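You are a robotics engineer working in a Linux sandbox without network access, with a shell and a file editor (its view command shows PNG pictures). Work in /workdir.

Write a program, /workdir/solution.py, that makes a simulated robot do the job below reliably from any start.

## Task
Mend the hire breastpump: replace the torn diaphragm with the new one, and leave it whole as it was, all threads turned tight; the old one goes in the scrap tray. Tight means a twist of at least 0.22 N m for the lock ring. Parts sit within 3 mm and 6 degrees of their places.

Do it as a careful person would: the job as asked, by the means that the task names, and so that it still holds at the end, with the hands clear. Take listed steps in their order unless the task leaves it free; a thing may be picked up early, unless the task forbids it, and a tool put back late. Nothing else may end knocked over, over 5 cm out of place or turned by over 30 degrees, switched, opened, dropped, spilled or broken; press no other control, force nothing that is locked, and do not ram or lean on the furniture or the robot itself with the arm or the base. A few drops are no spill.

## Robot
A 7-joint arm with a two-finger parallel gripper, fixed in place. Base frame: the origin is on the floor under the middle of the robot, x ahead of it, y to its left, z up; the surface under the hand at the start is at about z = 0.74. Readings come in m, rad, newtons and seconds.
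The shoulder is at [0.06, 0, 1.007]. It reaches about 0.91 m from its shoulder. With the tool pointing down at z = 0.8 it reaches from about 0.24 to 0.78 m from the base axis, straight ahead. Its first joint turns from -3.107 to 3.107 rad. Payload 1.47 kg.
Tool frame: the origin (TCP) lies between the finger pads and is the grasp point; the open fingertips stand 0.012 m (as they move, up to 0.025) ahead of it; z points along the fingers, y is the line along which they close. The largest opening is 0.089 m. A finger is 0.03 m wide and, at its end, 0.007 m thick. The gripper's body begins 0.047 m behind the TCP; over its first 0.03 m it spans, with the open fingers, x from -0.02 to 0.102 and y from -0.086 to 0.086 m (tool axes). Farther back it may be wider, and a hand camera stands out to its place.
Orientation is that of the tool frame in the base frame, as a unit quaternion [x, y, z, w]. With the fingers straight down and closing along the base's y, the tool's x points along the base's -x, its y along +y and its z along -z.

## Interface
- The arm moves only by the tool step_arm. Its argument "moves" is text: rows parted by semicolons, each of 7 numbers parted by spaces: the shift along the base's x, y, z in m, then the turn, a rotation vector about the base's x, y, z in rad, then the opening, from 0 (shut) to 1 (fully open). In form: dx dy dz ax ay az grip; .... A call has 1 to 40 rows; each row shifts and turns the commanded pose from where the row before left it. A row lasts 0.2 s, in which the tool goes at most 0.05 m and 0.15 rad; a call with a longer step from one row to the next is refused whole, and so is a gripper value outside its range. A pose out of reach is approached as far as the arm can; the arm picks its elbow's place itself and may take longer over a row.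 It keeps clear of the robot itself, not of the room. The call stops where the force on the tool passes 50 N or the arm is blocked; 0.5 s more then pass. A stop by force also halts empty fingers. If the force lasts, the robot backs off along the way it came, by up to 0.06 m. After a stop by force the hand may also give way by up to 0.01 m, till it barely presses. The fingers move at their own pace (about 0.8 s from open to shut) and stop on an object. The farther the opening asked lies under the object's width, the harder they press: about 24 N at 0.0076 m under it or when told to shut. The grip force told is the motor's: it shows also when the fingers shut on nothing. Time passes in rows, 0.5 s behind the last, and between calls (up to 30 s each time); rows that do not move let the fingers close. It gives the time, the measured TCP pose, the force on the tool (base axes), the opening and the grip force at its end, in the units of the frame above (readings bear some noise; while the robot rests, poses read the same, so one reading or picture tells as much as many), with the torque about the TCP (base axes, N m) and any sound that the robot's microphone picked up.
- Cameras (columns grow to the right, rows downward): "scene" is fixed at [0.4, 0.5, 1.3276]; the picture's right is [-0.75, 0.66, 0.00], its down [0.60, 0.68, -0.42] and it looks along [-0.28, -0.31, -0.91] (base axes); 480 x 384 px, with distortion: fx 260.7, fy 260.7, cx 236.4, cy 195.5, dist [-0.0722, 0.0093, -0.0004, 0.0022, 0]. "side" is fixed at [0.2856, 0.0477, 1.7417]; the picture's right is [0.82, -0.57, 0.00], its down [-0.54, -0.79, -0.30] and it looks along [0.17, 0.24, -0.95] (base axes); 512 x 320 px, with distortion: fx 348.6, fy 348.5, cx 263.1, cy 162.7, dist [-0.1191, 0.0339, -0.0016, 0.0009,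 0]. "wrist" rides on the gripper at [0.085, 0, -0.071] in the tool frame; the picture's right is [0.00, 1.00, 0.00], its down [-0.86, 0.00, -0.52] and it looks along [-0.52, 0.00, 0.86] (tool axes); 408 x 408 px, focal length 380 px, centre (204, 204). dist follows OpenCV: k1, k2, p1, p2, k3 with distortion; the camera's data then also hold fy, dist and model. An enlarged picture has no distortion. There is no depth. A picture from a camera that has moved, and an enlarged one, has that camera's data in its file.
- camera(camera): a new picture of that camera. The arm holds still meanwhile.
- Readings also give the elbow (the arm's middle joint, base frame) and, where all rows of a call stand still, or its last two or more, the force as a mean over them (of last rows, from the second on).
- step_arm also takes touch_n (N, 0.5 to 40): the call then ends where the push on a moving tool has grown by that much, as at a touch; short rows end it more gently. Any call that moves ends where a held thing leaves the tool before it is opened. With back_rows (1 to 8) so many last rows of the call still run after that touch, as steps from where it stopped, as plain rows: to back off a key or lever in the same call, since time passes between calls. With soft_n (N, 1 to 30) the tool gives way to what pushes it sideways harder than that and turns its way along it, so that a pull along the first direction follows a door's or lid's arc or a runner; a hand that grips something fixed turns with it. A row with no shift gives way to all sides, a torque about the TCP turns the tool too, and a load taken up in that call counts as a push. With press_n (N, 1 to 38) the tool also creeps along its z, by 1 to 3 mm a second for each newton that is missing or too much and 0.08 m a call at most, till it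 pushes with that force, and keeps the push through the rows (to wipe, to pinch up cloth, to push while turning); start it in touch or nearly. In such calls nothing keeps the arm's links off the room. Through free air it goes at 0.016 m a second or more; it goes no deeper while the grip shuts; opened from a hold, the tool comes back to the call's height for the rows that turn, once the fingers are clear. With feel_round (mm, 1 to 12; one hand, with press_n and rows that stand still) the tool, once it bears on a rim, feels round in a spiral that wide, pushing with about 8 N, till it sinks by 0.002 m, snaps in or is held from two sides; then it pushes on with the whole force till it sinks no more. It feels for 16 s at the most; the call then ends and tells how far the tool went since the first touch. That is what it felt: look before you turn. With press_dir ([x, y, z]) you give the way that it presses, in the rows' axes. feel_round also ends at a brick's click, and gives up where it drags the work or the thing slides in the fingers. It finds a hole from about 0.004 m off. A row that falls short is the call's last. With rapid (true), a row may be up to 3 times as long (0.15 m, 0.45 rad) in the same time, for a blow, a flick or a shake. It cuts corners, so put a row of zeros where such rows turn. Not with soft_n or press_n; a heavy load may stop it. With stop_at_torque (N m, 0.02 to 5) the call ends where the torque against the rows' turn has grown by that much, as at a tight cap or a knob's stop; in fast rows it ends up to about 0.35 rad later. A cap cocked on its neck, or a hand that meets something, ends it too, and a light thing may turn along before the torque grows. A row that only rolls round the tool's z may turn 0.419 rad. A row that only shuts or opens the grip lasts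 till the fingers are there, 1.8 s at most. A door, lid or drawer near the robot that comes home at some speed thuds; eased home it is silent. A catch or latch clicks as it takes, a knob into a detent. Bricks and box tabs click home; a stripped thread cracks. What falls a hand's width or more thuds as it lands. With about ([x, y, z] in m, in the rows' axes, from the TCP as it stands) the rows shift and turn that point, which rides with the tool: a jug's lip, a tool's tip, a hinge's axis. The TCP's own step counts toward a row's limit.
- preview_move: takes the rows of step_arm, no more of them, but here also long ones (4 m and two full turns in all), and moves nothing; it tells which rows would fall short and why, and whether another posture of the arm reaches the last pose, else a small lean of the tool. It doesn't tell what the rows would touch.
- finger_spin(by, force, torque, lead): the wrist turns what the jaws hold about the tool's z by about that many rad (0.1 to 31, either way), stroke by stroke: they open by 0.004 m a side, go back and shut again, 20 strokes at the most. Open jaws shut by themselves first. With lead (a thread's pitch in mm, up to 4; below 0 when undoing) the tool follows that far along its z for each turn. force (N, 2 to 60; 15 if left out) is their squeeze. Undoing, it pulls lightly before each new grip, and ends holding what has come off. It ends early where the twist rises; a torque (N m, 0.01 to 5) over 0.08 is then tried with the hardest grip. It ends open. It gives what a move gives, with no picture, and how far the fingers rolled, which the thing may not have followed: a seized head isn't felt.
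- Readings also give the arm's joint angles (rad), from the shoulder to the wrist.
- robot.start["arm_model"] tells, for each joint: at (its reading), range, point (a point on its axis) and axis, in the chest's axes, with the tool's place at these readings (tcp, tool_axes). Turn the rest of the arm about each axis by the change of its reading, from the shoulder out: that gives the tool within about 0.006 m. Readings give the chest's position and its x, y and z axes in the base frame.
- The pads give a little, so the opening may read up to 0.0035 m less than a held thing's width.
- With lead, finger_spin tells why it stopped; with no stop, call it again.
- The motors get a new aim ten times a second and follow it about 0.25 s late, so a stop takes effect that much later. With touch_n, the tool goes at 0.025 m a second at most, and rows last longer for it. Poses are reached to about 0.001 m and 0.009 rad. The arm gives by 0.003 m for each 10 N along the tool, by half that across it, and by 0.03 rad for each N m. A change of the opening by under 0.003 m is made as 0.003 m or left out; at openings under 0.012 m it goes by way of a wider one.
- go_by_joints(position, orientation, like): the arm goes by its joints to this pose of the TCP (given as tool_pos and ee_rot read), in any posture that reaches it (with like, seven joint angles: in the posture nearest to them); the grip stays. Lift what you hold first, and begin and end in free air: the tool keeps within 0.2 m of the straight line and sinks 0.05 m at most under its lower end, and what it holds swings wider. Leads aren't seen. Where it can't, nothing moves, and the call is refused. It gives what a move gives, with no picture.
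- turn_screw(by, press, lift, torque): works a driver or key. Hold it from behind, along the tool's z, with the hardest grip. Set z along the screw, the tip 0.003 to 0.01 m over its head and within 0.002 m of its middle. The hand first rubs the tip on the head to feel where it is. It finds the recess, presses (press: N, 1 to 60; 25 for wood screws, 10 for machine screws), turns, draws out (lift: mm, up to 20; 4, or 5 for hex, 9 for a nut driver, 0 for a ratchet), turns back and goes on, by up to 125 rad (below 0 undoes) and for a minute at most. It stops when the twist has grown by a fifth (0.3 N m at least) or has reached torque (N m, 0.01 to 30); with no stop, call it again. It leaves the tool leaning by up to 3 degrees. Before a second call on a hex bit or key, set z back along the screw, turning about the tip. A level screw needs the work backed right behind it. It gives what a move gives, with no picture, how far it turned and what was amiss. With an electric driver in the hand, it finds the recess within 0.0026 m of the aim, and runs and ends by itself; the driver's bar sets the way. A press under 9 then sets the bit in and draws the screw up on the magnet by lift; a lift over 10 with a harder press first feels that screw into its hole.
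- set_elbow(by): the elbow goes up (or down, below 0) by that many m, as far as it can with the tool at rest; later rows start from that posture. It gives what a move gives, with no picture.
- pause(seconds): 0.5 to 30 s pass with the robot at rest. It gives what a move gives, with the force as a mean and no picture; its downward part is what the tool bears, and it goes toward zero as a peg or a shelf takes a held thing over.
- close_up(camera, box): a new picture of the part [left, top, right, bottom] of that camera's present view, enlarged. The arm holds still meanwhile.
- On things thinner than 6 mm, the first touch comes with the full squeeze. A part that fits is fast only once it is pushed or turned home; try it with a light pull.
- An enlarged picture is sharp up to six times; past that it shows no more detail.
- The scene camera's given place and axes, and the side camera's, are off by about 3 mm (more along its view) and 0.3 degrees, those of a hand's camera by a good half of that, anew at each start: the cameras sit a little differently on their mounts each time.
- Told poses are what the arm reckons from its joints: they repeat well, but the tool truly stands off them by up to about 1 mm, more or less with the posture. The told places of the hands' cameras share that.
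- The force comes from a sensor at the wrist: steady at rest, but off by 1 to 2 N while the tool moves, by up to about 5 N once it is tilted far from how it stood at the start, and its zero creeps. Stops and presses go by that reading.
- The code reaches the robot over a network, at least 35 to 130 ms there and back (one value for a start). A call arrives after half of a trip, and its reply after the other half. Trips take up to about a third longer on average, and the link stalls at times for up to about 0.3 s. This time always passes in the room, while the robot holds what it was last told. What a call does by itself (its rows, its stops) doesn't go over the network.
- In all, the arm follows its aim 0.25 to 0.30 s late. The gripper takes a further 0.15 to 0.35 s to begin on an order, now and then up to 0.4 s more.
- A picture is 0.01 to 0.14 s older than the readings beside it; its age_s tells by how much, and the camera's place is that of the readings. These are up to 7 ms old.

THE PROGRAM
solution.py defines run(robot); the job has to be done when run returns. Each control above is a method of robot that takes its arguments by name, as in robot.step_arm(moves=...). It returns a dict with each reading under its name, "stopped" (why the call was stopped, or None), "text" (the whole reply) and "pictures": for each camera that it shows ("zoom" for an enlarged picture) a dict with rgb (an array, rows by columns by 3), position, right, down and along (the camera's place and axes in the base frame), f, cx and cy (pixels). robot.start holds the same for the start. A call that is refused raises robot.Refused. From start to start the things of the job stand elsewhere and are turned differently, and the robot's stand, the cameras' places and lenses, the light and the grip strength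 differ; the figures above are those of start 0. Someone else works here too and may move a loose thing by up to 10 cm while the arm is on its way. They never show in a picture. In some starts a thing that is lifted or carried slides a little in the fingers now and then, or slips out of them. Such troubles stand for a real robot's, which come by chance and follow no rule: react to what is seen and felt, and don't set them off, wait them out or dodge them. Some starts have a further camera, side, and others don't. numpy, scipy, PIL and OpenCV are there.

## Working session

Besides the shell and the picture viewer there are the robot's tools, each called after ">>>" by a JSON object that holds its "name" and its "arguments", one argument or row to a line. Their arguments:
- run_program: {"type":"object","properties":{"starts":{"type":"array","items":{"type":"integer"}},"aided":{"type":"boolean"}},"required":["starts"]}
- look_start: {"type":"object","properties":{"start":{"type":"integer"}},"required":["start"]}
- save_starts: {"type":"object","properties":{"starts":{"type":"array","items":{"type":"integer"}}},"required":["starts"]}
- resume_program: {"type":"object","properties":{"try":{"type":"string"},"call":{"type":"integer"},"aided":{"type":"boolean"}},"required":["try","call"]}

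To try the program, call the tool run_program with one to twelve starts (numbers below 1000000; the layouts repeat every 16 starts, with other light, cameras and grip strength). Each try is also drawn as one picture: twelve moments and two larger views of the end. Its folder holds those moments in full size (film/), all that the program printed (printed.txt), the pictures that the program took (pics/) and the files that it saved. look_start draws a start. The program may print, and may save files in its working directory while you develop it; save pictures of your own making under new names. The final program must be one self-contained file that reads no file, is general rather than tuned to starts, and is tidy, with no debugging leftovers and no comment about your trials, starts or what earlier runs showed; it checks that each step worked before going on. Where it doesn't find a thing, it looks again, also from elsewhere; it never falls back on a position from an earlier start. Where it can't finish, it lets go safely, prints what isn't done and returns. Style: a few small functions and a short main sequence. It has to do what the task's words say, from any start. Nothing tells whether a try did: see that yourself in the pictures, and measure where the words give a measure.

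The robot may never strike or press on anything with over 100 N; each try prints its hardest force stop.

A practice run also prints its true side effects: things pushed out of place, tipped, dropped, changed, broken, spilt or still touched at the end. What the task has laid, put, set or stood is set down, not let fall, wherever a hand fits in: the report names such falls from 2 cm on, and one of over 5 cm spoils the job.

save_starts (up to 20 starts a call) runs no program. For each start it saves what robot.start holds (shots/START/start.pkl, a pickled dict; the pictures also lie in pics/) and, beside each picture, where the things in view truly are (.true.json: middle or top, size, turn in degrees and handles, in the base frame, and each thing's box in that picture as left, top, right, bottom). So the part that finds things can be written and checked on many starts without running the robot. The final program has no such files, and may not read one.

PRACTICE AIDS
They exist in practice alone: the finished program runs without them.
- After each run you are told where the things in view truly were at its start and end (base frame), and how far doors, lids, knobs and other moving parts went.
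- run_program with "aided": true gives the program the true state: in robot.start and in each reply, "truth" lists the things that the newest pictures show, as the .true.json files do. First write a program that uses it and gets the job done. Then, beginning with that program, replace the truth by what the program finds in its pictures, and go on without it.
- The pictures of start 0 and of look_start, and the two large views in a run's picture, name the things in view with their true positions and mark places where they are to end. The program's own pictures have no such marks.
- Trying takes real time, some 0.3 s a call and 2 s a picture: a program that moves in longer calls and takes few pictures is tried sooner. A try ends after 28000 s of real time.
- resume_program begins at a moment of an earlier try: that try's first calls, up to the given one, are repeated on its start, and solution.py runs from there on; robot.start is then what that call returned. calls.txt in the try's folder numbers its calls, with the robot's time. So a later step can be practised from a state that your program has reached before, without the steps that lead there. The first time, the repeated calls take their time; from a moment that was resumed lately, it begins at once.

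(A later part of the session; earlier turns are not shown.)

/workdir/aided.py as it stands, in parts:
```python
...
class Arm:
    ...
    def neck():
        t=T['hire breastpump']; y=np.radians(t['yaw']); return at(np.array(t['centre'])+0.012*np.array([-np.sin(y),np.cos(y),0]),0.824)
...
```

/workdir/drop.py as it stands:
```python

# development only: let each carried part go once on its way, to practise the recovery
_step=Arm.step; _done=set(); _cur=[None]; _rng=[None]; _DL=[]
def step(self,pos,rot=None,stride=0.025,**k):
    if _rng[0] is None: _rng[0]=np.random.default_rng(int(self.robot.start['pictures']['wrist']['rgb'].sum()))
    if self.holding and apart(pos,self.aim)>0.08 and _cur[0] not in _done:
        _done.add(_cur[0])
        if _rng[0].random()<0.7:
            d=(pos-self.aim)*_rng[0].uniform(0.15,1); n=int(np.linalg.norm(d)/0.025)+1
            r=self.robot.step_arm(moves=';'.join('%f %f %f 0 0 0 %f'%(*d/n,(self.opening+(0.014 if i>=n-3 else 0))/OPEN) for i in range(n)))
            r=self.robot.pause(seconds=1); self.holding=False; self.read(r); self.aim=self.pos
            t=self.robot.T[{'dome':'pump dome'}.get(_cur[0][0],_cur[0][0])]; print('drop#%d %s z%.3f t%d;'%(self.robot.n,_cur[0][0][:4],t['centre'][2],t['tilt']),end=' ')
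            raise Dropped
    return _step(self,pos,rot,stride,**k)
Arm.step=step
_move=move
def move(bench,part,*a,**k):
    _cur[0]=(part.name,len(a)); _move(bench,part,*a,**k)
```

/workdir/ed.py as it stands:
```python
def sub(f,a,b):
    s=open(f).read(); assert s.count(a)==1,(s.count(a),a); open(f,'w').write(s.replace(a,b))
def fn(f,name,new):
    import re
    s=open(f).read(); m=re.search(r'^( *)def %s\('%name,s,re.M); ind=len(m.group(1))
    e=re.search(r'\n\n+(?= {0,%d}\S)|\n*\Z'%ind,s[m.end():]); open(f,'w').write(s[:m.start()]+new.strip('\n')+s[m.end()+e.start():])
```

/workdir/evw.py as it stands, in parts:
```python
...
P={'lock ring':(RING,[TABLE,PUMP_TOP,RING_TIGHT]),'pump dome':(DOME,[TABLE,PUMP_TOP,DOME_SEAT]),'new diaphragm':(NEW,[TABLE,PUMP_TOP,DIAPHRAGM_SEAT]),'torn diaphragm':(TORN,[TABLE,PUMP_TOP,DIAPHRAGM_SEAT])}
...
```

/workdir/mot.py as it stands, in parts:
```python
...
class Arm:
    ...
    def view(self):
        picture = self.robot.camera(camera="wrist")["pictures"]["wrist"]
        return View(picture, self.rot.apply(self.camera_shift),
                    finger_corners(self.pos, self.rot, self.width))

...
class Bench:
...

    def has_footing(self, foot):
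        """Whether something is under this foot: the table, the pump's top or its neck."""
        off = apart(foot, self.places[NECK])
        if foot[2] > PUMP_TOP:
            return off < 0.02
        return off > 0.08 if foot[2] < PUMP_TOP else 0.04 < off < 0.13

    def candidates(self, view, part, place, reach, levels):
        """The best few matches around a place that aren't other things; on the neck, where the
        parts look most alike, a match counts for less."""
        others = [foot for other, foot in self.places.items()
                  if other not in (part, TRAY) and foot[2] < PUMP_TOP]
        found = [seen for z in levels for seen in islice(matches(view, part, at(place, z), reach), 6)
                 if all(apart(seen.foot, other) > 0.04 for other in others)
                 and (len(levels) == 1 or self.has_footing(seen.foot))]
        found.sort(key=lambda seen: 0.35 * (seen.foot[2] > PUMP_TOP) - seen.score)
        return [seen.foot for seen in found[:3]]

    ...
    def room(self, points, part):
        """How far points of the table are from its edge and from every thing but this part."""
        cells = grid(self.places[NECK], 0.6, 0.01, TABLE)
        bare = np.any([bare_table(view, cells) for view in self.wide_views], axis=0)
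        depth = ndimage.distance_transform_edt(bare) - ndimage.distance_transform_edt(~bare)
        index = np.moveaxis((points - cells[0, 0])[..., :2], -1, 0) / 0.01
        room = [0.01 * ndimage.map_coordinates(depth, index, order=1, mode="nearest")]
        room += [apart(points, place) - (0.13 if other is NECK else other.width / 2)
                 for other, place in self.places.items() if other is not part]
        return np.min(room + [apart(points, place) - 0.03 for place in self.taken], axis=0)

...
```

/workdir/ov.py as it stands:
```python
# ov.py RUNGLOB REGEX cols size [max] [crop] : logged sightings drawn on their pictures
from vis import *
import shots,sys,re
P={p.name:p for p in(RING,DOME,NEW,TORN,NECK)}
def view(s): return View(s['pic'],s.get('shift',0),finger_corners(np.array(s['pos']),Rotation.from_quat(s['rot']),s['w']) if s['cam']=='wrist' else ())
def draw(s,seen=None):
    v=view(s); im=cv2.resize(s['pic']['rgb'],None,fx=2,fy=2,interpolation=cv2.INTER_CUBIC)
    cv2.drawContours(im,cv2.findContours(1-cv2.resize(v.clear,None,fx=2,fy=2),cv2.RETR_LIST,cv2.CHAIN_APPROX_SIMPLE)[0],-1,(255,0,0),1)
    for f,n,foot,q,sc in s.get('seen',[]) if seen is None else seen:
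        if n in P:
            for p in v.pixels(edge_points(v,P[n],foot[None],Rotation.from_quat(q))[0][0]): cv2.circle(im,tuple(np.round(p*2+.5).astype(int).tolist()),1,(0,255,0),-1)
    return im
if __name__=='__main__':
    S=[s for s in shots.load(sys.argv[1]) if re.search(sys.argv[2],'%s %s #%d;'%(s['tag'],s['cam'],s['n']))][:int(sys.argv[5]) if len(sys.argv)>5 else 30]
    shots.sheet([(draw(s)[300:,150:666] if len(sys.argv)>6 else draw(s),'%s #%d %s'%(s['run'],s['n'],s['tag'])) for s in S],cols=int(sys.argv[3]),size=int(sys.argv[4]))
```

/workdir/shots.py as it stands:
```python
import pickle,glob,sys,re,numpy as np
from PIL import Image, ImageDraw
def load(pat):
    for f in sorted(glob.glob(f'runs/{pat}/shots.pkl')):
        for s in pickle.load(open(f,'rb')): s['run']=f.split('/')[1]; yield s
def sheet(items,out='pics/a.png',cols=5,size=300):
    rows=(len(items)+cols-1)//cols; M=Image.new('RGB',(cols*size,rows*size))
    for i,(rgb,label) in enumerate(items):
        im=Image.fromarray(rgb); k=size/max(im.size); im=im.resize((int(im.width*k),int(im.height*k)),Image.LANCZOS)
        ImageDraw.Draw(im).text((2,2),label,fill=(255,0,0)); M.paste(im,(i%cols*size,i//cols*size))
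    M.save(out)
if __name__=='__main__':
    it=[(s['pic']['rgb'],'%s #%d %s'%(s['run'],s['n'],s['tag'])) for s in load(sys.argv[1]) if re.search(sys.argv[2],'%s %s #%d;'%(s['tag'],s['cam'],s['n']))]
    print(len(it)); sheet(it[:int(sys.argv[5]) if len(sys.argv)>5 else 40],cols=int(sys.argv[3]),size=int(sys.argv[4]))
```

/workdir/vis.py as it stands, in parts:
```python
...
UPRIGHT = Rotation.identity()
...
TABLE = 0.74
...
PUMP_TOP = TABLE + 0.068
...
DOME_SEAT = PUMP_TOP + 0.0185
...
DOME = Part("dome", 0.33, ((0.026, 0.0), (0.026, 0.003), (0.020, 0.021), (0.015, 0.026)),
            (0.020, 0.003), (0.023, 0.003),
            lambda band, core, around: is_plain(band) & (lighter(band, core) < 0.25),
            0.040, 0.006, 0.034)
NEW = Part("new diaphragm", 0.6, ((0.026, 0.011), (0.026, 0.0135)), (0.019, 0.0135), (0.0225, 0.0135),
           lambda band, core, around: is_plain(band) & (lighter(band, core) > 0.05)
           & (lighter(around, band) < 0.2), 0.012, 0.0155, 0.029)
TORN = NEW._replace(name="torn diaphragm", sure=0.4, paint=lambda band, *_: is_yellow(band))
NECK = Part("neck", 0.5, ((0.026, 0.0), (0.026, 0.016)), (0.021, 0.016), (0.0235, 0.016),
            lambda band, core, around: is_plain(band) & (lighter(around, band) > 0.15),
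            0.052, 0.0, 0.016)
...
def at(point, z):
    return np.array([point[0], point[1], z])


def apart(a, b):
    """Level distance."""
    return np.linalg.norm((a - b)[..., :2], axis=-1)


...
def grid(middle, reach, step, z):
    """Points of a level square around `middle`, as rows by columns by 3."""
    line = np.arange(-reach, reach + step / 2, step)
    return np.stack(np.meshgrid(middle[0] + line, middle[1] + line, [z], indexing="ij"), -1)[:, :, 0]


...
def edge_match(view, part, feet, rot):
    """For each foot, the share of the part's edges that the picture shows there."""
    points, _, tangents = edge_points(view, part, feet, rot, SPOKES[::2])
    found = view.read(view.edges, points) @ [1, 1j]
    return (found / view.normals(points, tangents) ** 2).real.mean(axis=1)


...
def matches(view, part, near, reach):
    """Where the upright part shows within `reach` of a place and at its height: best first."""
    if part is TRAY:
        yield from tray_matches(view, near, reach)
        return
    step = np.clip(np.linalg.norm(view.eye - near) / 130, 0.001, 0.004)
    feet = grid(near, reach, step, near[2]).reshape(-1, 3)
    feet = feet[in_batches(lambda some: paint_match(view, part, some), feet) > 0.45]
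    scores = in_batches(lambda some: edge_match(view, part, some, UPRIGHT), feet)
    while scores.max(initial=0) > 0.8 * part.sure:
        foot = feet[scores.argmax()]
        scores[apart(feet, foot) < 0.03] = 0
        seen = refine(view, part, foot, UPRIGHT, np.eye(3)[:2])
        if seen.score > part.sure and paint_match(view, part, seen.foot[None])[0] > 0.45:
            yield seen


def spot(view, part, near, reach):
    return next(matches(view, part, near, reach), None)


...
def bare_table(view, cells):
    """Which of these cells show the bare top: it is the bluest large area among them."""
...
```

>>> {"name": "run_program", "arguments": {
  "starts": [18,19,21,22,23,24],
  "aided": true
}}

```text
start 18: the program ran to its end; ended at 396 s after 241 calls; force stops 0; side effects: none; picture: runs/054_start18/film.png
truly, at the start (base frame, m): hire breastpump middle [0.438, 0.241, 0.782], turned -17.0 degrees; new diaphragm middle [0.186, 0.479, 0.754], turned -67.0 degrees; pump dome middle [0.442, 0.252, 0.843], turned -17.0 degrees; lock ring middle [0.442, 0.253, 0.824], turned -17.0 degrees; torn diaphragm middle [0.442, 0.252, 0.827], turned -17.0 degrees; scrap top [0.714, 0.205, 0.744], turned -45.0 degrees; scrap tray middle [0.714, 0.205, 0.754], turned -45.0 degrees
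truly, at the end (base frame, m): 
drop#40 lock z0.816 t180; drop#110 torn z0.828 t0; drop#157 new  z0.754 t0; drop#195 dome z0.844 t0; Stopped: the fingers get no hold of the dome. Not done: put the dome back, screw the lock ring tight

start 19: the program ran to its end; ended at 207 s after 108 calls; force stops 0; side effects: none; picture: runs/054_start19/film.png
truly, at the start (base frame, m): hire breastpump middle [0.345, 0.097, 0.782], turned -80.0 degrees; new diaphragm middle [0.532, 0.05, 0.754], turned -98.0 degrees; pump dome middle [0.357, 0.099, 0.843], turned -80.0 degrees; lock ring middle [0.357, 0.099, 0.824], turned -80.0 degrees; torn diaphragm middle [0.357, 0.099, 0.827], turned -80.0 degrees; scrap top [0.55, -0.31, 0.744], turned -90.0 degrees; scrap tray middle [0.55, -0.31, 0.754], turned -90.0 degrees; leaflet middle [0.687, -0.005, 0.873], turned -89.0 degrees
truly, at the end (base frame, m): hire breastpump middle [0.345, 0.096, 0.782], turned -80.0 degrees; new diaphragm middle [0.532, 0.05, 0.754], turned -98.0 degrees; pump dome middle [0.344, 0.282, 0.761], turned 21.0 degrees; lock ring middle [0.447, -0.091, 0.748], turned 68.0 degrees; torn diaphragm middle [0.358, 0.098, 0.828], turned -83.0 degrees; scrap top [0.55, -0.31, 0.744], turned -90.0 degrees
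drop#70 dome z0.761 t107; Stopped: the fingers get no hold of the dome. Not done: take off the dome, scrap the torn diaphragm, seat the new diaphragm, put the dome back, screw the lock ring tight

start 21: the program ran to its end; ended at 166 s after 88 calls; force stops 0; side effects: none; picture: runs/054_start21/film.png
truly, at the start (base frame, m): hire breastpump middle [0.505, 0.099, 0.782], turned -134.0 degrees; new diaphragm middle [0.819, 0.355, 0.754], turned 142.0 degrees; pump dome middle [0.514, 0.09, 0.843], turned -134.0 degrees; lock ring middle [0.514, 0.09, 0.824], turned -134.0 degrees; torn diaphragm middle [0.514, 0.09, 0.827], turned -134.0 degrees; scrap top [0.65, -0.26, 0.744], turned -90.0 degrees; scrap tray middle [0.65, -0.26, 0.754], turned -90.0 degrees
truly, at the end (base frame, m): hire breastpump middle [0.505, 0.099, 0.782], turned -134.0 degrees; new diaphragm middle [0.819, 0.355, 0.754], turned 142.0 degrees; pump dome middle [0.514, 0.091, 0.844], turned -135.0 degrees; lock ring middle [0.513, 0.105, 0.839], turned 18.0 degrees; torn diaphragm middle [0.514, 0.09, 0.828], turned -134.0 degrees; scrap top [0.65, -0.26, 0.744], turned -90.0 degrees; leaflet middle [0.874, -0.033, 0.873], turned -80.0 degrees; scrap tray middle [0.65, -0.26, 0.754], turned -90.0 degrees
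drop#43 lock z0.839 t50; Stopped: the fingers get no hold of the lock ring. Not done: take off the lock ring, take off the dome, scrap the torn diaphragm, seat the new diaphragm, put the dome back, screw the lock ring tight

start 22: the program ran to its end; ended at 197 s after 92 calls; force stops 0; side effects: none; picture: runs/054_start22/film.png
truly, at the start (base frame, m): hire breastpump middle [0.412, 0.397, 0.782], turned -19.0 degrees; new diaphragm middle [0.287, 0.692, 0.754], turned -91.0 degrees; pump dome middle [0.416, 0.409, 0.843], turned -19.0 degrees; lock ring middle [0.416, 0.409, 0.824], turned -19.0 degrees; torn diaphragm middle [0.416, 0.409, 0.827], turned -19.0 degrees; scrap top [0.679, 0.311, 0.744], turned -45.0 degrees; scrap tray middle [0.679, 0.311, 0.754], turned -45.0 degrees
truly, at the end (base frame, m): hire breastpump middle [0.412, 0.397, 0.782], turned -19.0 degrees; new diaphragm middle [0.287, 0.692, 0.754], turned -91.0 degrees; pump dome middle [0.416, 0.409, 0.844], turned -19.0 degrees; lock ring middle [0.402, 0.413, 0.84], turned 130.0 degrees; torn diaphragm middle [0.416, 0.409, 0.828], turned -19.0 degrees; scrap top [0.679, 0.311, 0.744], turned -45.0 degrees
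drop#39 lock z0.840 t49; Stopped: the lock ring is nowhere to be seen. Not done: take off the lock ring, take off the dome, scrap the torn diaphragm, seat the new diaphragm, put the dome back, screw the lock ring tight

start 23: the program ran to its end; ended at 418 s after 268 calls; force stops 0; side effects: none; picture: runs/054_start23/film.png
truly, at the start (base frame, m): hire breastpump middle [0.44, 0.005, 0.782], turned -33.0 degrees; new diaphragm middle [0.729, 0.263, 0.754], turned -160.0 degrees; pump dome middle [0.446, 0.015, 0.843], turned -33.0 degrees; lock ring middle [0.446, 0.015, 0.824], turned -33.0 degrees; torn diaphragm middle [0.446, 0.015, 0.827], turned -33.0 degrees; scrap top [0.55, -0.36, 0.744], turned -90.0 degrees; scrap tray middle [0.55, -0.36, 0.754], turned -90.0 degrees; leaflet middle [0.769, -0.142, 0.873], turned -102.0 degrees
truly, at the end (base frame, m): hire breastpump middle [0.44, 0.005, 0.782], turned -33.0 degrees; new diaphragm middle [0.446, 0.014, 0.828], turned 179.0 degrees; pump dome middle [0.355, -0.232, 0.757], turned 35.0 degrees; lock ring middle [0.446, 0.224, 0.748], turned 44.0 degrees; torn diaphragm middle [0.548, -0.361, 0.758], turned -4.0 degrees; scrap top [0.55, -0.36, 0.744], turned -90.0 degrees; leaflet middle [0.769, -0.142, 0.873], turned -102.0 degrees; scrap tray middle [0.55, -0.36, 0.754], turned -90.0 degrees
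drop#40 lock z0.816 t0; drop#102 dome z0.825 t0; drop#141 torn z0.829 t33; drop#215 dome z0.757 t0; Stopped: the fingers get no hold of the dome. Not done: put the dome back, screw the lock ring tight

start 24: the program ran to its end; ended at 152 s after 79 calls; force stops 0; side effects: none; picture: runs/054_start24/film.png
truly, at the start (base frame, m): hire breastpump middle [0.476, 0.207, 0.782], turned -54.0 degrees; new diaphragm middle [0.278, 0.381, 0.754], turned 11.0 degrees; pump dome middle [0.486, 0.214, 0.843], turned -54.0 degrees; lock ring middle [0.486, 0.214, 0.824], turned -54.0 degrees; torn diaphragm middle [0.486, 0.214, 0.827], turned -54.0 degrees; scrap top [0.714, 0.134, 0.744], turned -45.0 degrees; scrap tray middle [0.714, 0.134, 0.754], turned -45.0 degrees; leaflet middle [0.744, 0.394, 0.873], turned -40.0 degrees
truly, at the end (base frame, m): hire breastpump middle [0.476, 0.207, 0.782], turned -54.0 degrees; new diaphragm middle [0.278, 0.381, 0.754], turned 11.0 degrees; pump dome middle [0.486, 0.214, 0.844], turned -54.0 degrees; lock ring middle [0.488, 0.206, 0.84], turned 107.0 degrees; torn diaphragm middle [0.486, 0.214, 0.828], turned -54.0 degrees; scrap top [0.714, 0.134, 0.744], turned -45.0 degrees; scrap tray middle [0.714, 0.134, 0.754], turned -45.0 degrees; leaflet middle [0.744, 0.394, 0.873], turned -40.0 degrees
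drop#41 lock z0.840 t35; Stopped: the fingers get no hold of the lock ring. Not done: take off the lock ring, take off the dome, scrap the torn diaphragm, seat the new diaphragm, put the dome back, screw the lock ring tight
```

```bash
cd /workdir; ./lg 054_start18 "^195 " 60 | grep ">\|##\|STOP\|touch" | cut -c1-100| head -20; echo; ./lg 054_start23 "^215 " 90 | grep ">\|##\|STOP\|touch" | cut -c1-100 | head -24; python3 ov.py '054_start[12][83]' 'dome.* #(199|20[0-8]|22[0-9]);' 4 330 8
```

```text
    > spot dome NONE
    > spot dome NONE
    > spot dome .58 err[-.6  6.4 -.5] tilt0
## grasp dome
    > spot dome .63 err[ 2.1  9.1 -.5] tilt0
    > spot dome .63 err[ 7.3  3.6 -.5] tilt0
    > spot dome .63 err[ 3.   9.1 -.5] tilt0
    > spot dome .64 err[ 4.8  6.2 -.5] tilt0
    > spot dome .61 err[ 2.2  6.3 -.5] tilt0
    > spot dome .61 err[ 7.5  3.3 -.5] tilt0
    > spot dome .58 err[ 1.7  6.6 -.5] tilt0
    > spot dome .62 err[ 5.2  4.5 -.5] tilt0
    > spot dome .61 err[ 3.   6.8 -.5] tilt0
    > spot dome .61 err[ 7.5  3.7 -.5] tilt0
## let_go 

    > spot dome .60 err[ 96.5 247.3  86.5] tilt0
## grasp dome
    > spot dome .67 err[ 96.6 251.1  86.5] tilt0
    > spot dome .58 err[ 98.1 247.9  86.5] tilt0
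    > spot dome .61 err[ 96.6 247.3  86.5] tilt0
    > spot dome .57 err[ 98.  247.8  86.5] tilt0
235 {'touch_n': 4} t383 [.4525,.0155,.8564] F[.0,.3,.6] w.0640/0 j[-.1  .1 -. ]
    > spot dome .63 err[ 95.  250.1  86.5] tilt0
    > spot dome .61 err[ 97.7 248.7  86.5] tilt0
246 {'touch_n': 4} t395 [.4528,.0166,.856] F[.0,.1,.7] w.0640/0 j[-.   .1 -. ]
    > spot dome .61 err[ 98.8 249.7  86.5] tilt0
    > spot dome .58 err[ 98.3 248.   86.5] tilt0
257 {'touch_n': 4} t407 [.4536,.0156,.8563] F[.0,.2,.6] w.0640/0 j[-.   .1 -. ]
    > spot dome .67 err[ 96.6 251.3  86.5] tilt0
    > spot dome .61 err[ 98.4 245.4  86.5] tilt0
## let_go 
```

View /workdir/pics/a.png

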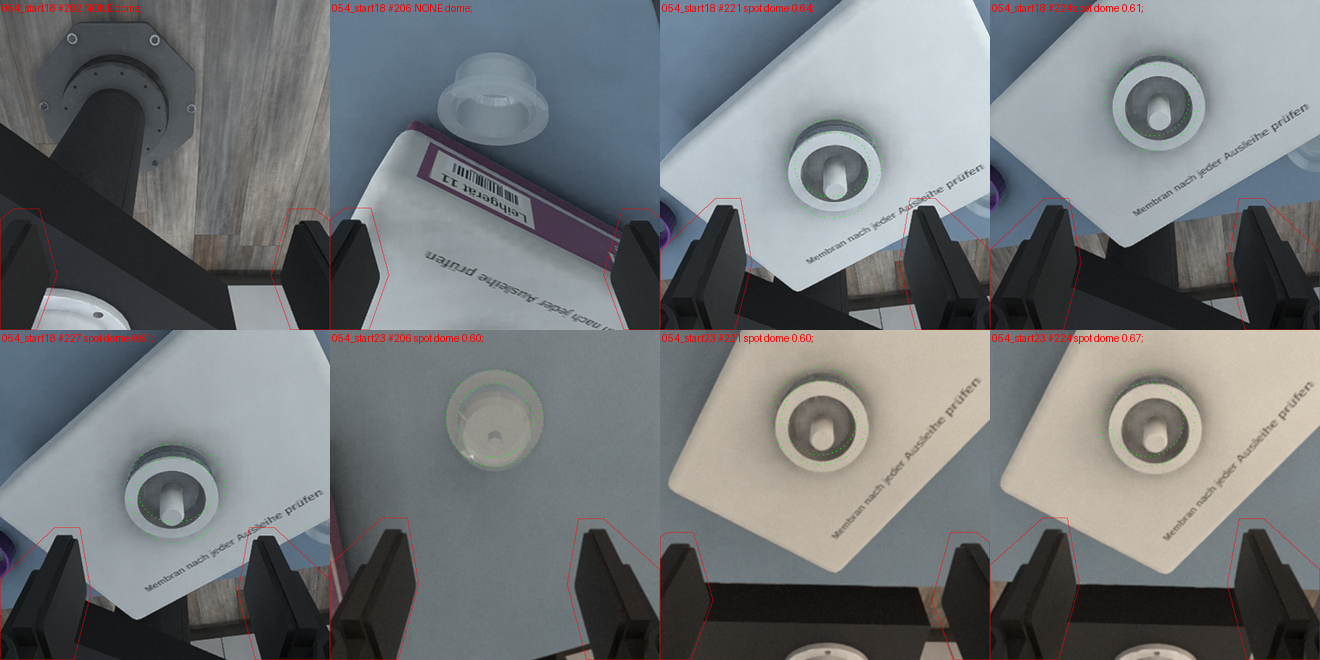

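```bash
cd /workdir && python3 - <<'E'
from ed import *
sub('vis.py','''        foot = feet[scores.argmax()]
        scores[apart(feet, foot) < 0.03] = 0
        seen = refine''','''        around = grid(feet[scores.argmax()], 0.008, 0.001, near[2]).reshape(-1, 3)
        foot = around[edge_match(view, part, around, UPRIGHT).argmax()]
        scores[apart(feet, foot) < 0.03] = 0
        seen = refine''')
f='mot.py'
fn(f,'has_footing','''
    def table_depth(self, points):
        """How far points lie within the area that was seen to be bare table."""
        cells = grid(self.places[NECK], 0.7, 0.01, TABLE)
        bare = np.any([bare_table(view, cells) for view in self.wide_views], axis=0)
        depth = ndimage.distance_transform_edt(bare) - ndimage.distance_transform_edt(~bare)
        index = np.moveaxis((points - cells[0, 0])[..., :2], -1, 0) / 0.01
        return 0.01 * ndimage.map_coordinates(depth, index, order=1, mode="nearest")

    def has_footing(self, foot):
        """Whether something is under this foot: the table, the pump's top or its neck."""
        off = apart(foot, self.places[NECK])
        if foot[2] < PUMP_TOP:
            return off > 0.08 and self.table_depth(foot[None])[0] > -0.06
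        return off < 0.02 if foot[2] > PUMP_TOP else 0.04 < off < 0.13
''')
sub(f,'''        cells = grid(self.places[NECK], 0.6, 0.01, TABLE)
        bare = np.any([bare_table(view, cells) for view in self.wide_views], axis=0)
        depth = ndimage.distance_transform_edt(bare) - ndimage.distance_transform_edt(~bare)
        index = np.moveaxis((points - cells[0, 0])[..., :2], -1, 0) / 0.01
        room = [0.01 * ndimage.map_coordinates(depth, index, order=1, mode="nearest")]
''','''        room = [self.table_depth(points)] + [apart(points, place) - 0.03 for place in self.taken]
''')
sub(f,"np.min(room + [apart(points, place) - 0.03 for place in self.taken], axis=0)","np.min(room, axis=0)")
sub(f,"(len(levels) == 1 or self.has_footing(seen.foot))","(TABLE not in levels or self.has_footing(seen.foot))")
E
python3 evw.py '047*' | grep "^('pump"; cat > evn.py <<'E'
# re-run logged near spots with current vis.py; also DOME on bare NEW/TORN/NECK
from vis import *
import shots,ov,collections,sys
R=collections.Counter()
for s in shots.load(sys.argv[1]):
    for f,n,foot,q,sc in s.get('seen',[]):
        if f=='spot' and n in ov.P and s['run']!='046_start10' and s['pos'][2]<1:
            v=ov.view(s); m=spot(v,ov.P[n],foot,0.02); R[n,'same' if m and apart(m.foot,foot)<0.001 else (s['run'],s['n'],m and round(apart(m.foot,foot),4))]+=1
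            if 'diaph' in n and foot[2]>.8: R['dome on',n,bool(spot(v,DOME,at(foot,DOME_SEAT),0.015))]+=1
print(R)
E
python3 evn.py '04[67]*'
```

```text
('pump dome', 'MISSED') 2 [0. 0. 0.] ('047_start12', 45)
('pump dome', 'new diaphragm@table lv0.827') 8 [0.37 0.64 0.77] ('047_start16', 42)
('pump dome', 'other lv0.740') 25 [0.33 0.36 0.42] ('047_start12', 43)
('pump dome', 'other lv0.827') 10 [0.33 0.38 0.43] ('047_start13', 41)
('pump dome', 'pump dome@pump lv0.827') 1 [0.68 0.68 0.68] ('047_start12', 45)
('pump dome', 'pump dome@table lv0.827') 18 [0.34 0.48 0.54] ('047_start17', 125)
('pump dome', 'true') 46 [0.38 0.65 0.89] 
Counter({('lock ring', 'same'): 171, ('dome', 'same'): 84, ('new diaphragm', 'same'): 46, ('torn diaphragm', 'same'): 33, ('dome on', 'torn diaphragm', False): 22, ('dome on', 'new diaphragm', False): 22, ('neck', 'same'): 11, ('dome', ('046_start6', 46, np.float64(0.0068))): 1, ('dome', ('046_start9', 45, np.float64(0.0016))): 1, ('dome', ('046_start9', 57, np.float64(0.007))): 1, ('dome', ('046_start9', 63, np.float64(0.0069))): 1, ('dome', ('047_start16', 166, np.float64(0.0068))): 1})
```

```bash
cd /workdir && cat mk && wc -l vis.py mot.py && cat vis.py
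```

```text
#!/bin/bash
# mk [extra.py] : dev build ; mk final : clean build
if [ "$1" = final ]; then cat vis.py mot.py > solution.py; else cat vis.py mot.py $1 spy.py trc.py > solution.py; fi; python3 -c "import solution"
  281 vis.py
  483 mot.py
  764 total
"""Mend the hire breastpump: swap the torn diaphragm for the new one and close the pump again."""
from collections import namedtuple
from itertools import islice

import cv2
import numpy as np
from scipy import ndimage
from scipy.optimize import least_squares
from scipy.spatial.transform import Rotation

UP = np.array([0.0, 0.0, 1.0])
UPRIGHT = Rotation.identity()

# The robot.
SHOULDER = np.array([0.06, 0.0, 1.007])
FINGERS_DOWN = Rotation.from_quat([0, 1, 0, 0])
OPEN = 0.0888            # largest opening of the fingers
HALF_FINGER = 0.015      # half of a finger's width

# Heights. A part's place is its foot: the middle of its underside.
TABLE = 0.74
TRAY_FLOOR = TABLE + 0.004
TRAY_RIM = TABLE + 0.028
PUMP_TOP = TABLE + 0.068
DIAPHRAGM_SEAT = PUMP_TOP + 0.005
DOME_SEAT = PUMP_TOP + 0.0185
RING_TIGHT = PUMP_TOP + 0.008
RING_LOOSE = PUMP_TOP + 0.014
CARRY_HEIGHT = PUMP_TOP + 0.10     # of the TCP: a held part clears the closed pump
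SURVEY_HEIGHT = TABLE + 0.34       # of the TCP: the hand clears the standing leaflet


# ---------------------------------------------------------------- colours (logarithmic RGB)

def blue(c):
    return c[..., 2] - c[..., 0]


def magenta(c):
    return (c[..., 0] + c[..., 2]) / 2 - c[..., 1]


def is_purple(c):
    return (magenta(c) > 0.11) & (blue(c) > -0.35)


def is_yellow(c):
    return (magenta(c) < -0.1) & (blue(c) < -0.35)


def is_red(c):
    return (magenta(c) > 0.16) & (blue(c) < -0.4)


def is_plain(c):
    return ~(is_purple(c) | is_yellow(c) | is_red(c))


def lighter(a, b):
    return (a - b).mean(axis=-1)


# A round part is a set of circles (radius, height over its foot): those that make its outline,
# the edge of its mouth, and a band on its face. `paint` tests the colours on, within and around
# that band. The fingers take it where it is `width` wide, their tips `grip` over its foot.
# A match counts from the score `sure` on.
Part = namedtuple("Part", "name sure outline mouth band paint width grip height", defaults=[0] * 7)

RING = Part("lock ring", 0.5, ((0.030, 0.0), (0.030, 0.015)), (0.0208, 0.017), (0.026, 0.017),
            lambda band, core, around: is_purple(band), 0.060, 0.002, 0.017)
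DOME = Part("dome", 0.33, ((0.026, 0.0), (0.026, 0.003), (0.020, 0.021), (0.015, 0.026)),
            (0.020, 0.003), (0.023, 0.003),
            lambda band, core, around: is_plain(band) & (lighter(band, core) < 0.25),
            0.040, 0.006, 0.034)
NEW = Part("new diaphragm", 0.6, ((0.026, 0.011), (0.026, 0.0135)), (0.019, 0.0135), (0.0225, 0.0135),
           lambda band, core, around: is_plain(band) & (lighter(band, core) > 0.05)
           & (lighter(around, band) < 0.2), 0.012, 0.0155, 0.029)
TORN = NEW._replace(name="torn diaphragm", sure=0.4, paint=lambda band, *_: is_yellow(band))
NECK = Part("neck", 0.5, ((0.026, 0.0), (0.026, 0.016)), (0.021, 0.016), (0.0235, 0.016),
            lambda band, core, around: is_plain(band) & (lighter(around, band) > 0.15),
            0.052, 0.0, 0.016)
TRAY = Part("scrap tray", 0.5, width=0.15)

Sighting = namedtuple("Sighting", "foot rot score")

ANGLES = np.linspace(0, 2 * np.pi, 48, endpoint=False)
SPOKES = np.stack([np.cos(ANGLES), np.sin(ANGLES), 0 * ANGLES], axis=-1)


def at(point, z):
    return np.array([point[0], point[1], z])


def apart(a, b):
    """Level distance."""
    return np.linalg.norm((a - b)[..., :2], axis=-1)


def in_batches(function, items):
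    return np.concatenate([[]] + [function(items[i:i + 5000]) for i in range(0, len(items), 5000)])


def grid(middle, reach, step, z):
    """Points of a level square around `middle`, as rows by columns by 3."""
    line = np.arange(-reach, reach + step / 2, step)
    return np.stack(np.meshgrid(middle[0] + line, middle[1] + line, [z], indexing="ij"), -1)[:, :, 0]


# ---------------------------------------------------------------- seeing

class View:
    """A picture, read at points of the base frame."""

    def __init__(self, picture, shift=0.0, hidden=(), zoom=1):
        self.picture, self.zoom = picture, zoom
        self.eye = np.array(picture["position"]) + shift
        self.axes = np.array([picture["right"], picture["down"], picture["along"]])
        large = cv2.resize(picture["rgb"], None, fx=zoom, fy=zoom, interpolation=cv2.INTER_CUBIC)
        smooth = cv2.GaussianBlur(large.astype(np.float32), (0, 0), 0.8)
        self.colours = np.log(smooth + 8)
        self.clear = np.ones(smooth.shape[:2], np.uint8)
        for corners in hidden:
            cv2.fillConvexPoly(self.clear, cv2.convexHull(self.pixels(corners).astype(np.int32)), 0)
        slope = (ndimage.gaussian_filter(self.colours, (2, 2, 0), order=(0, 1, 0))
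                 + 1j * ndimage.gaussian_filter(self.colours, (2, 2, 0), order=(1, 0, 0)))
        edges = self.clear * (slope ** 2).sum(-1) / ((abs(slope) ** 2).sum(-1) + 0.015 ** 2)
        self.edges = np.dstack([edges.real, edges.imag])  # twice the edges' direction, as a vector

    def pixels(self, points):
        pic = self.picture
        seen = (points - self.eye) @ self.axes.T
        x, y = np.moveaxis(seen[..., :2] / np.maximum(seen[..., 2:], 1e-3), -1, 0)
        if "dist" in pic:
            k1, k2, p1, p2, k3 = pic["dist"]
            r = np.minimum(x * x + y * y, 3)
            scale = 1 + r * (k1 + r * (k2 + r * k3)) + 2 * (p1 * y + p2 * x)
            x, y = x * scale + p2 * r, y * scale + p1 * r
        pixels = np.stack([pic["cx"] + pic["f"] * x, pic["cy"] + pic.get("fy", pic["f"]) * y], -1)
        return (pixels + 0.5) * self.zoom - 0.5

    def read(self, layer, points):
        """A layer's values at rows by columns of points; zero outside the picture."""
        return cv2.remap(layer, self.pixels(points).astype(np.float32), None, cv2.INTER_LINEAR)

    def normals(self, points, tangents):
        """Unit normals in the picture, as complex numbers, of edges along these tangents."""
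        across = (self.pixels(points + 0.001 * tangents) - self.pixels(points)) @ [1j, -1]
        return across / np.maximum(abs(across), 1e-9)


def circle(ring, spokes):
    return ring[..., :1] * spokes + ring[..., 1:] * UP


def edge_points(view, part, feet, rot, spokes=SPOKES):
    """The part's outline and mouth as seen with its foot at each of `feet`: points, outward
    directions and tangents."""
    rings = np.array(part.outline)
    sight = rot.inv().apply(view.eye - feet)
    slant = (sight @ spokes.T / sight[:, 2:])[..., None]
    outline = circle(rings[np.argmax(rings[:, 0] - rings[:, 1] * slant, axis=-1)], spokes)
    mouth = np.broadcast_to(circle(np.array(part.mouth), spokes), outline.shape)
    points = feet[:, None] + np.concatenate([outline, mouth], axis=1) @ rot.as_matrix().T
    both = np.vstack([spokes, spokes])
    return points, rot.apply(both), rot.apply(np.cross(UP, both))


def edge_match(view, part, feet, rot):
    """For each foot, the share of the part's edges that the picture shows there."""
    points, _, tangents = edge_points(view, part, feet, rot, SPOKES[::2])
    found = view.read(view.edges, points) @ [1, 1j]
    return (found / view.normals(points, tangents) ** 2).real.mean(axis=1)


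def paint_match(view, part, feet):
    """For each foot, the share of the upright part's face that has the right colours."""
    radius, height = part.band
    colours = [view.read(view.colours, feet[:, None] + circle(np.array([r, height]), SPOKES[::4]))
               for r in (radius, radius - 0.008, radius + 0.012)]
    return (part.paint(*colours) & (colours[0][..., 0] > 0)).mean(axis=1)


def refine(view, part, foot, rot, shifts, turns=()):
    """Fit the part's edges to the picture's, shifting along and turning about the given axes."""
    shifts, turns = np.reshape(shifts, (-1, 3)), np.reshape(turns, (-1, 3))

    def moved(change):
        turn = Rotation.from_rotvec(change[len(shifts):] @ turns * 0.03)
        return foot + change[:len(shifts)] @ shifts * 0.001, turn

    def misfit(change):
        new_foot, turn = moved(change)
        gap = view.pixels(new_foot + turn.apply(points - foot)) - targets
        return np.r_[weights * (gap @ [1, 1j] / normals).real, 0.05 * change]

    for reach in (0.002, 0.0012, 0.0008):
        (points,), outward, tangents = edge_points(view, part, foot[None], rot)
        across = points[:, None] + np.linspace(-reach, reach, 41)[:, None] * outward[:, None]
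        half = 0.0004 * outward[:, None]
        jump = view.read(view.colours, across + half) - view.read(view.colours, across - half)
        jump = np.linalg.norm(jump, axis=-1)
        best = jump.argmax(axis=1)
        targets = view.pixels(across[np.arange(len(best)), best])
        normals = view.normals(points, tangents)
        weights = (np.minimum(jump.max(axis=1) / 0.1, 1) * (best % 40 > 0)
                   * view.read(view.clear, across).min(axis=1))
        fit = least_squares(misfit, np.zeros(len(shifts) + len(turns)), loss="cauchy", f_scale=0.6)
        foot, turn = moved(fit.x)
        rot = turn * rot
    return Sighting(foot, rot, edge_match(view, part, foot[None], rot)[0])


def matches(view, part, near, reach):
    """Where the upright part shows within `reach` of a place and at its height: best first."""
    if part is TRAY:
        yield from tray_matches(view, near, reach)
        return
    step = np.clip(np.linalg.norm(view.eye - near) / 130, 0.001, 0.004)
    feet = grid(near, reach, step, near[2]).reshape(-1, 3)
    feet = feet[in_batches(lambda some: paint_match(view, part, some), feet) > 0.45]
    scores = in_batches(lambda some: edge_match(view, part, some, UPRIGHT), feet)
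    while scores.max(initial=0) > 0.8 * part.sure:
        around = grid(feet[scores.argmax()], 0.008, 0.001, near[2]).reshape(-1, 3)
        foot = around[edge_match(view, part, around, UPRIGHT).argmax()]
        scores[apart(feet, foot) < 0.03] = 0
        seen = refine(view, part, foot, UPRIGHT, np.eye(3)[:2])
        if seen.score > part.sure and paint_match(view, part, seen.foot[None])[0] > 0.45:
            yield seen


def spot(view, part, near, reach):
    return next(matches(view, part, near, reach), None)


def tray_matches(view, near, reach):
    """The red patches that have the tray's length and width."""
    cells = grid(near, reach + 0.08, 0.004, TRAY_RIM - 0.004)
    red = ndimage.binary_closing(is_red(view.read(view.colours, cells)), iterations=2)
    patches, count = ndimage.label(red)
    for label in range(1, count + 1):
        middle, sides, _ = cv2.minAreaRect(cells[patches == label][:, :2].astype(np.float32))
        score = 1 - abs(np.sort(sides) / (0.10, 0.12) - 1).sum()
        if score > TRAY.sure:
            yield Sighting(at(middle, TABLE), UPRIGHT, score)


def bare_table(view, cells):
    """Which of these cells show the bare top: it is the bluest large area among them."""
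    colours = view.read(view.colours, cells)
    untinted = (colours[..., 0] > 2) & (abs(magenta(colours)) < 0.09)
    if not untinted.any():
        return untinted
    top = untinted & (blue(colours) > np.percentile(blue(colours)[untinted], 85) - 0.13)
    return top & (lighter(colours, np.median(colours[top], axis=0)) > -0.7)


def spot_held(view, part, foot, rot, tool):
    """The part between the fingers: it may have slid along the pads and turned about their axis."""
    x, y, z = tool.as_matrix().T
    slides = grid((0, 0), 0.012, 0.00075, 0).reshape(-1, 3) @ [x, z, y]
    fits = []
    for pitch in np.linspace(-0.4, 0.4, 11):
        turned = Rotation.from_rotvec(pitch * y) * rot
        scores = edge_match(view, part, foot + slides, turned)
        scores -= 0.1 * abs(pitch) + 3 * np.linalg.norm(slides, axis=1)
        fits.append(Sighting(foot + slides[scores.argmax()], turned, scores.max()))
    best = max(fits, key=lambda fit: fit.score)
    return refine(view, part, best.foot, best.rot, [x, y, z], [y])


def tip_ahead(width):
    """How far the fingertips stand ahead of the TCP: they swing forward as they close."""
    return np.sqrt(0.055 ** 2 - (width / 2 - 0.009) ** 2) - 0.030


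def finger_corners(pos, rot, width):
    """For each finger, the corners of a wedge around it."""
    inner, tip = width / 2 - 0.001, tip_ahead(width) + 0.001
    wedge = [(inner, tip), (inner + 0.009, tip), (inner, -0.035), (inner + 0.028, -0.035)]
    return [pos + rot.apply([(x, side * y, z) for x in (-0.017, 0.017) for y, z in wedge])
            for side in (-1, 1)]
```

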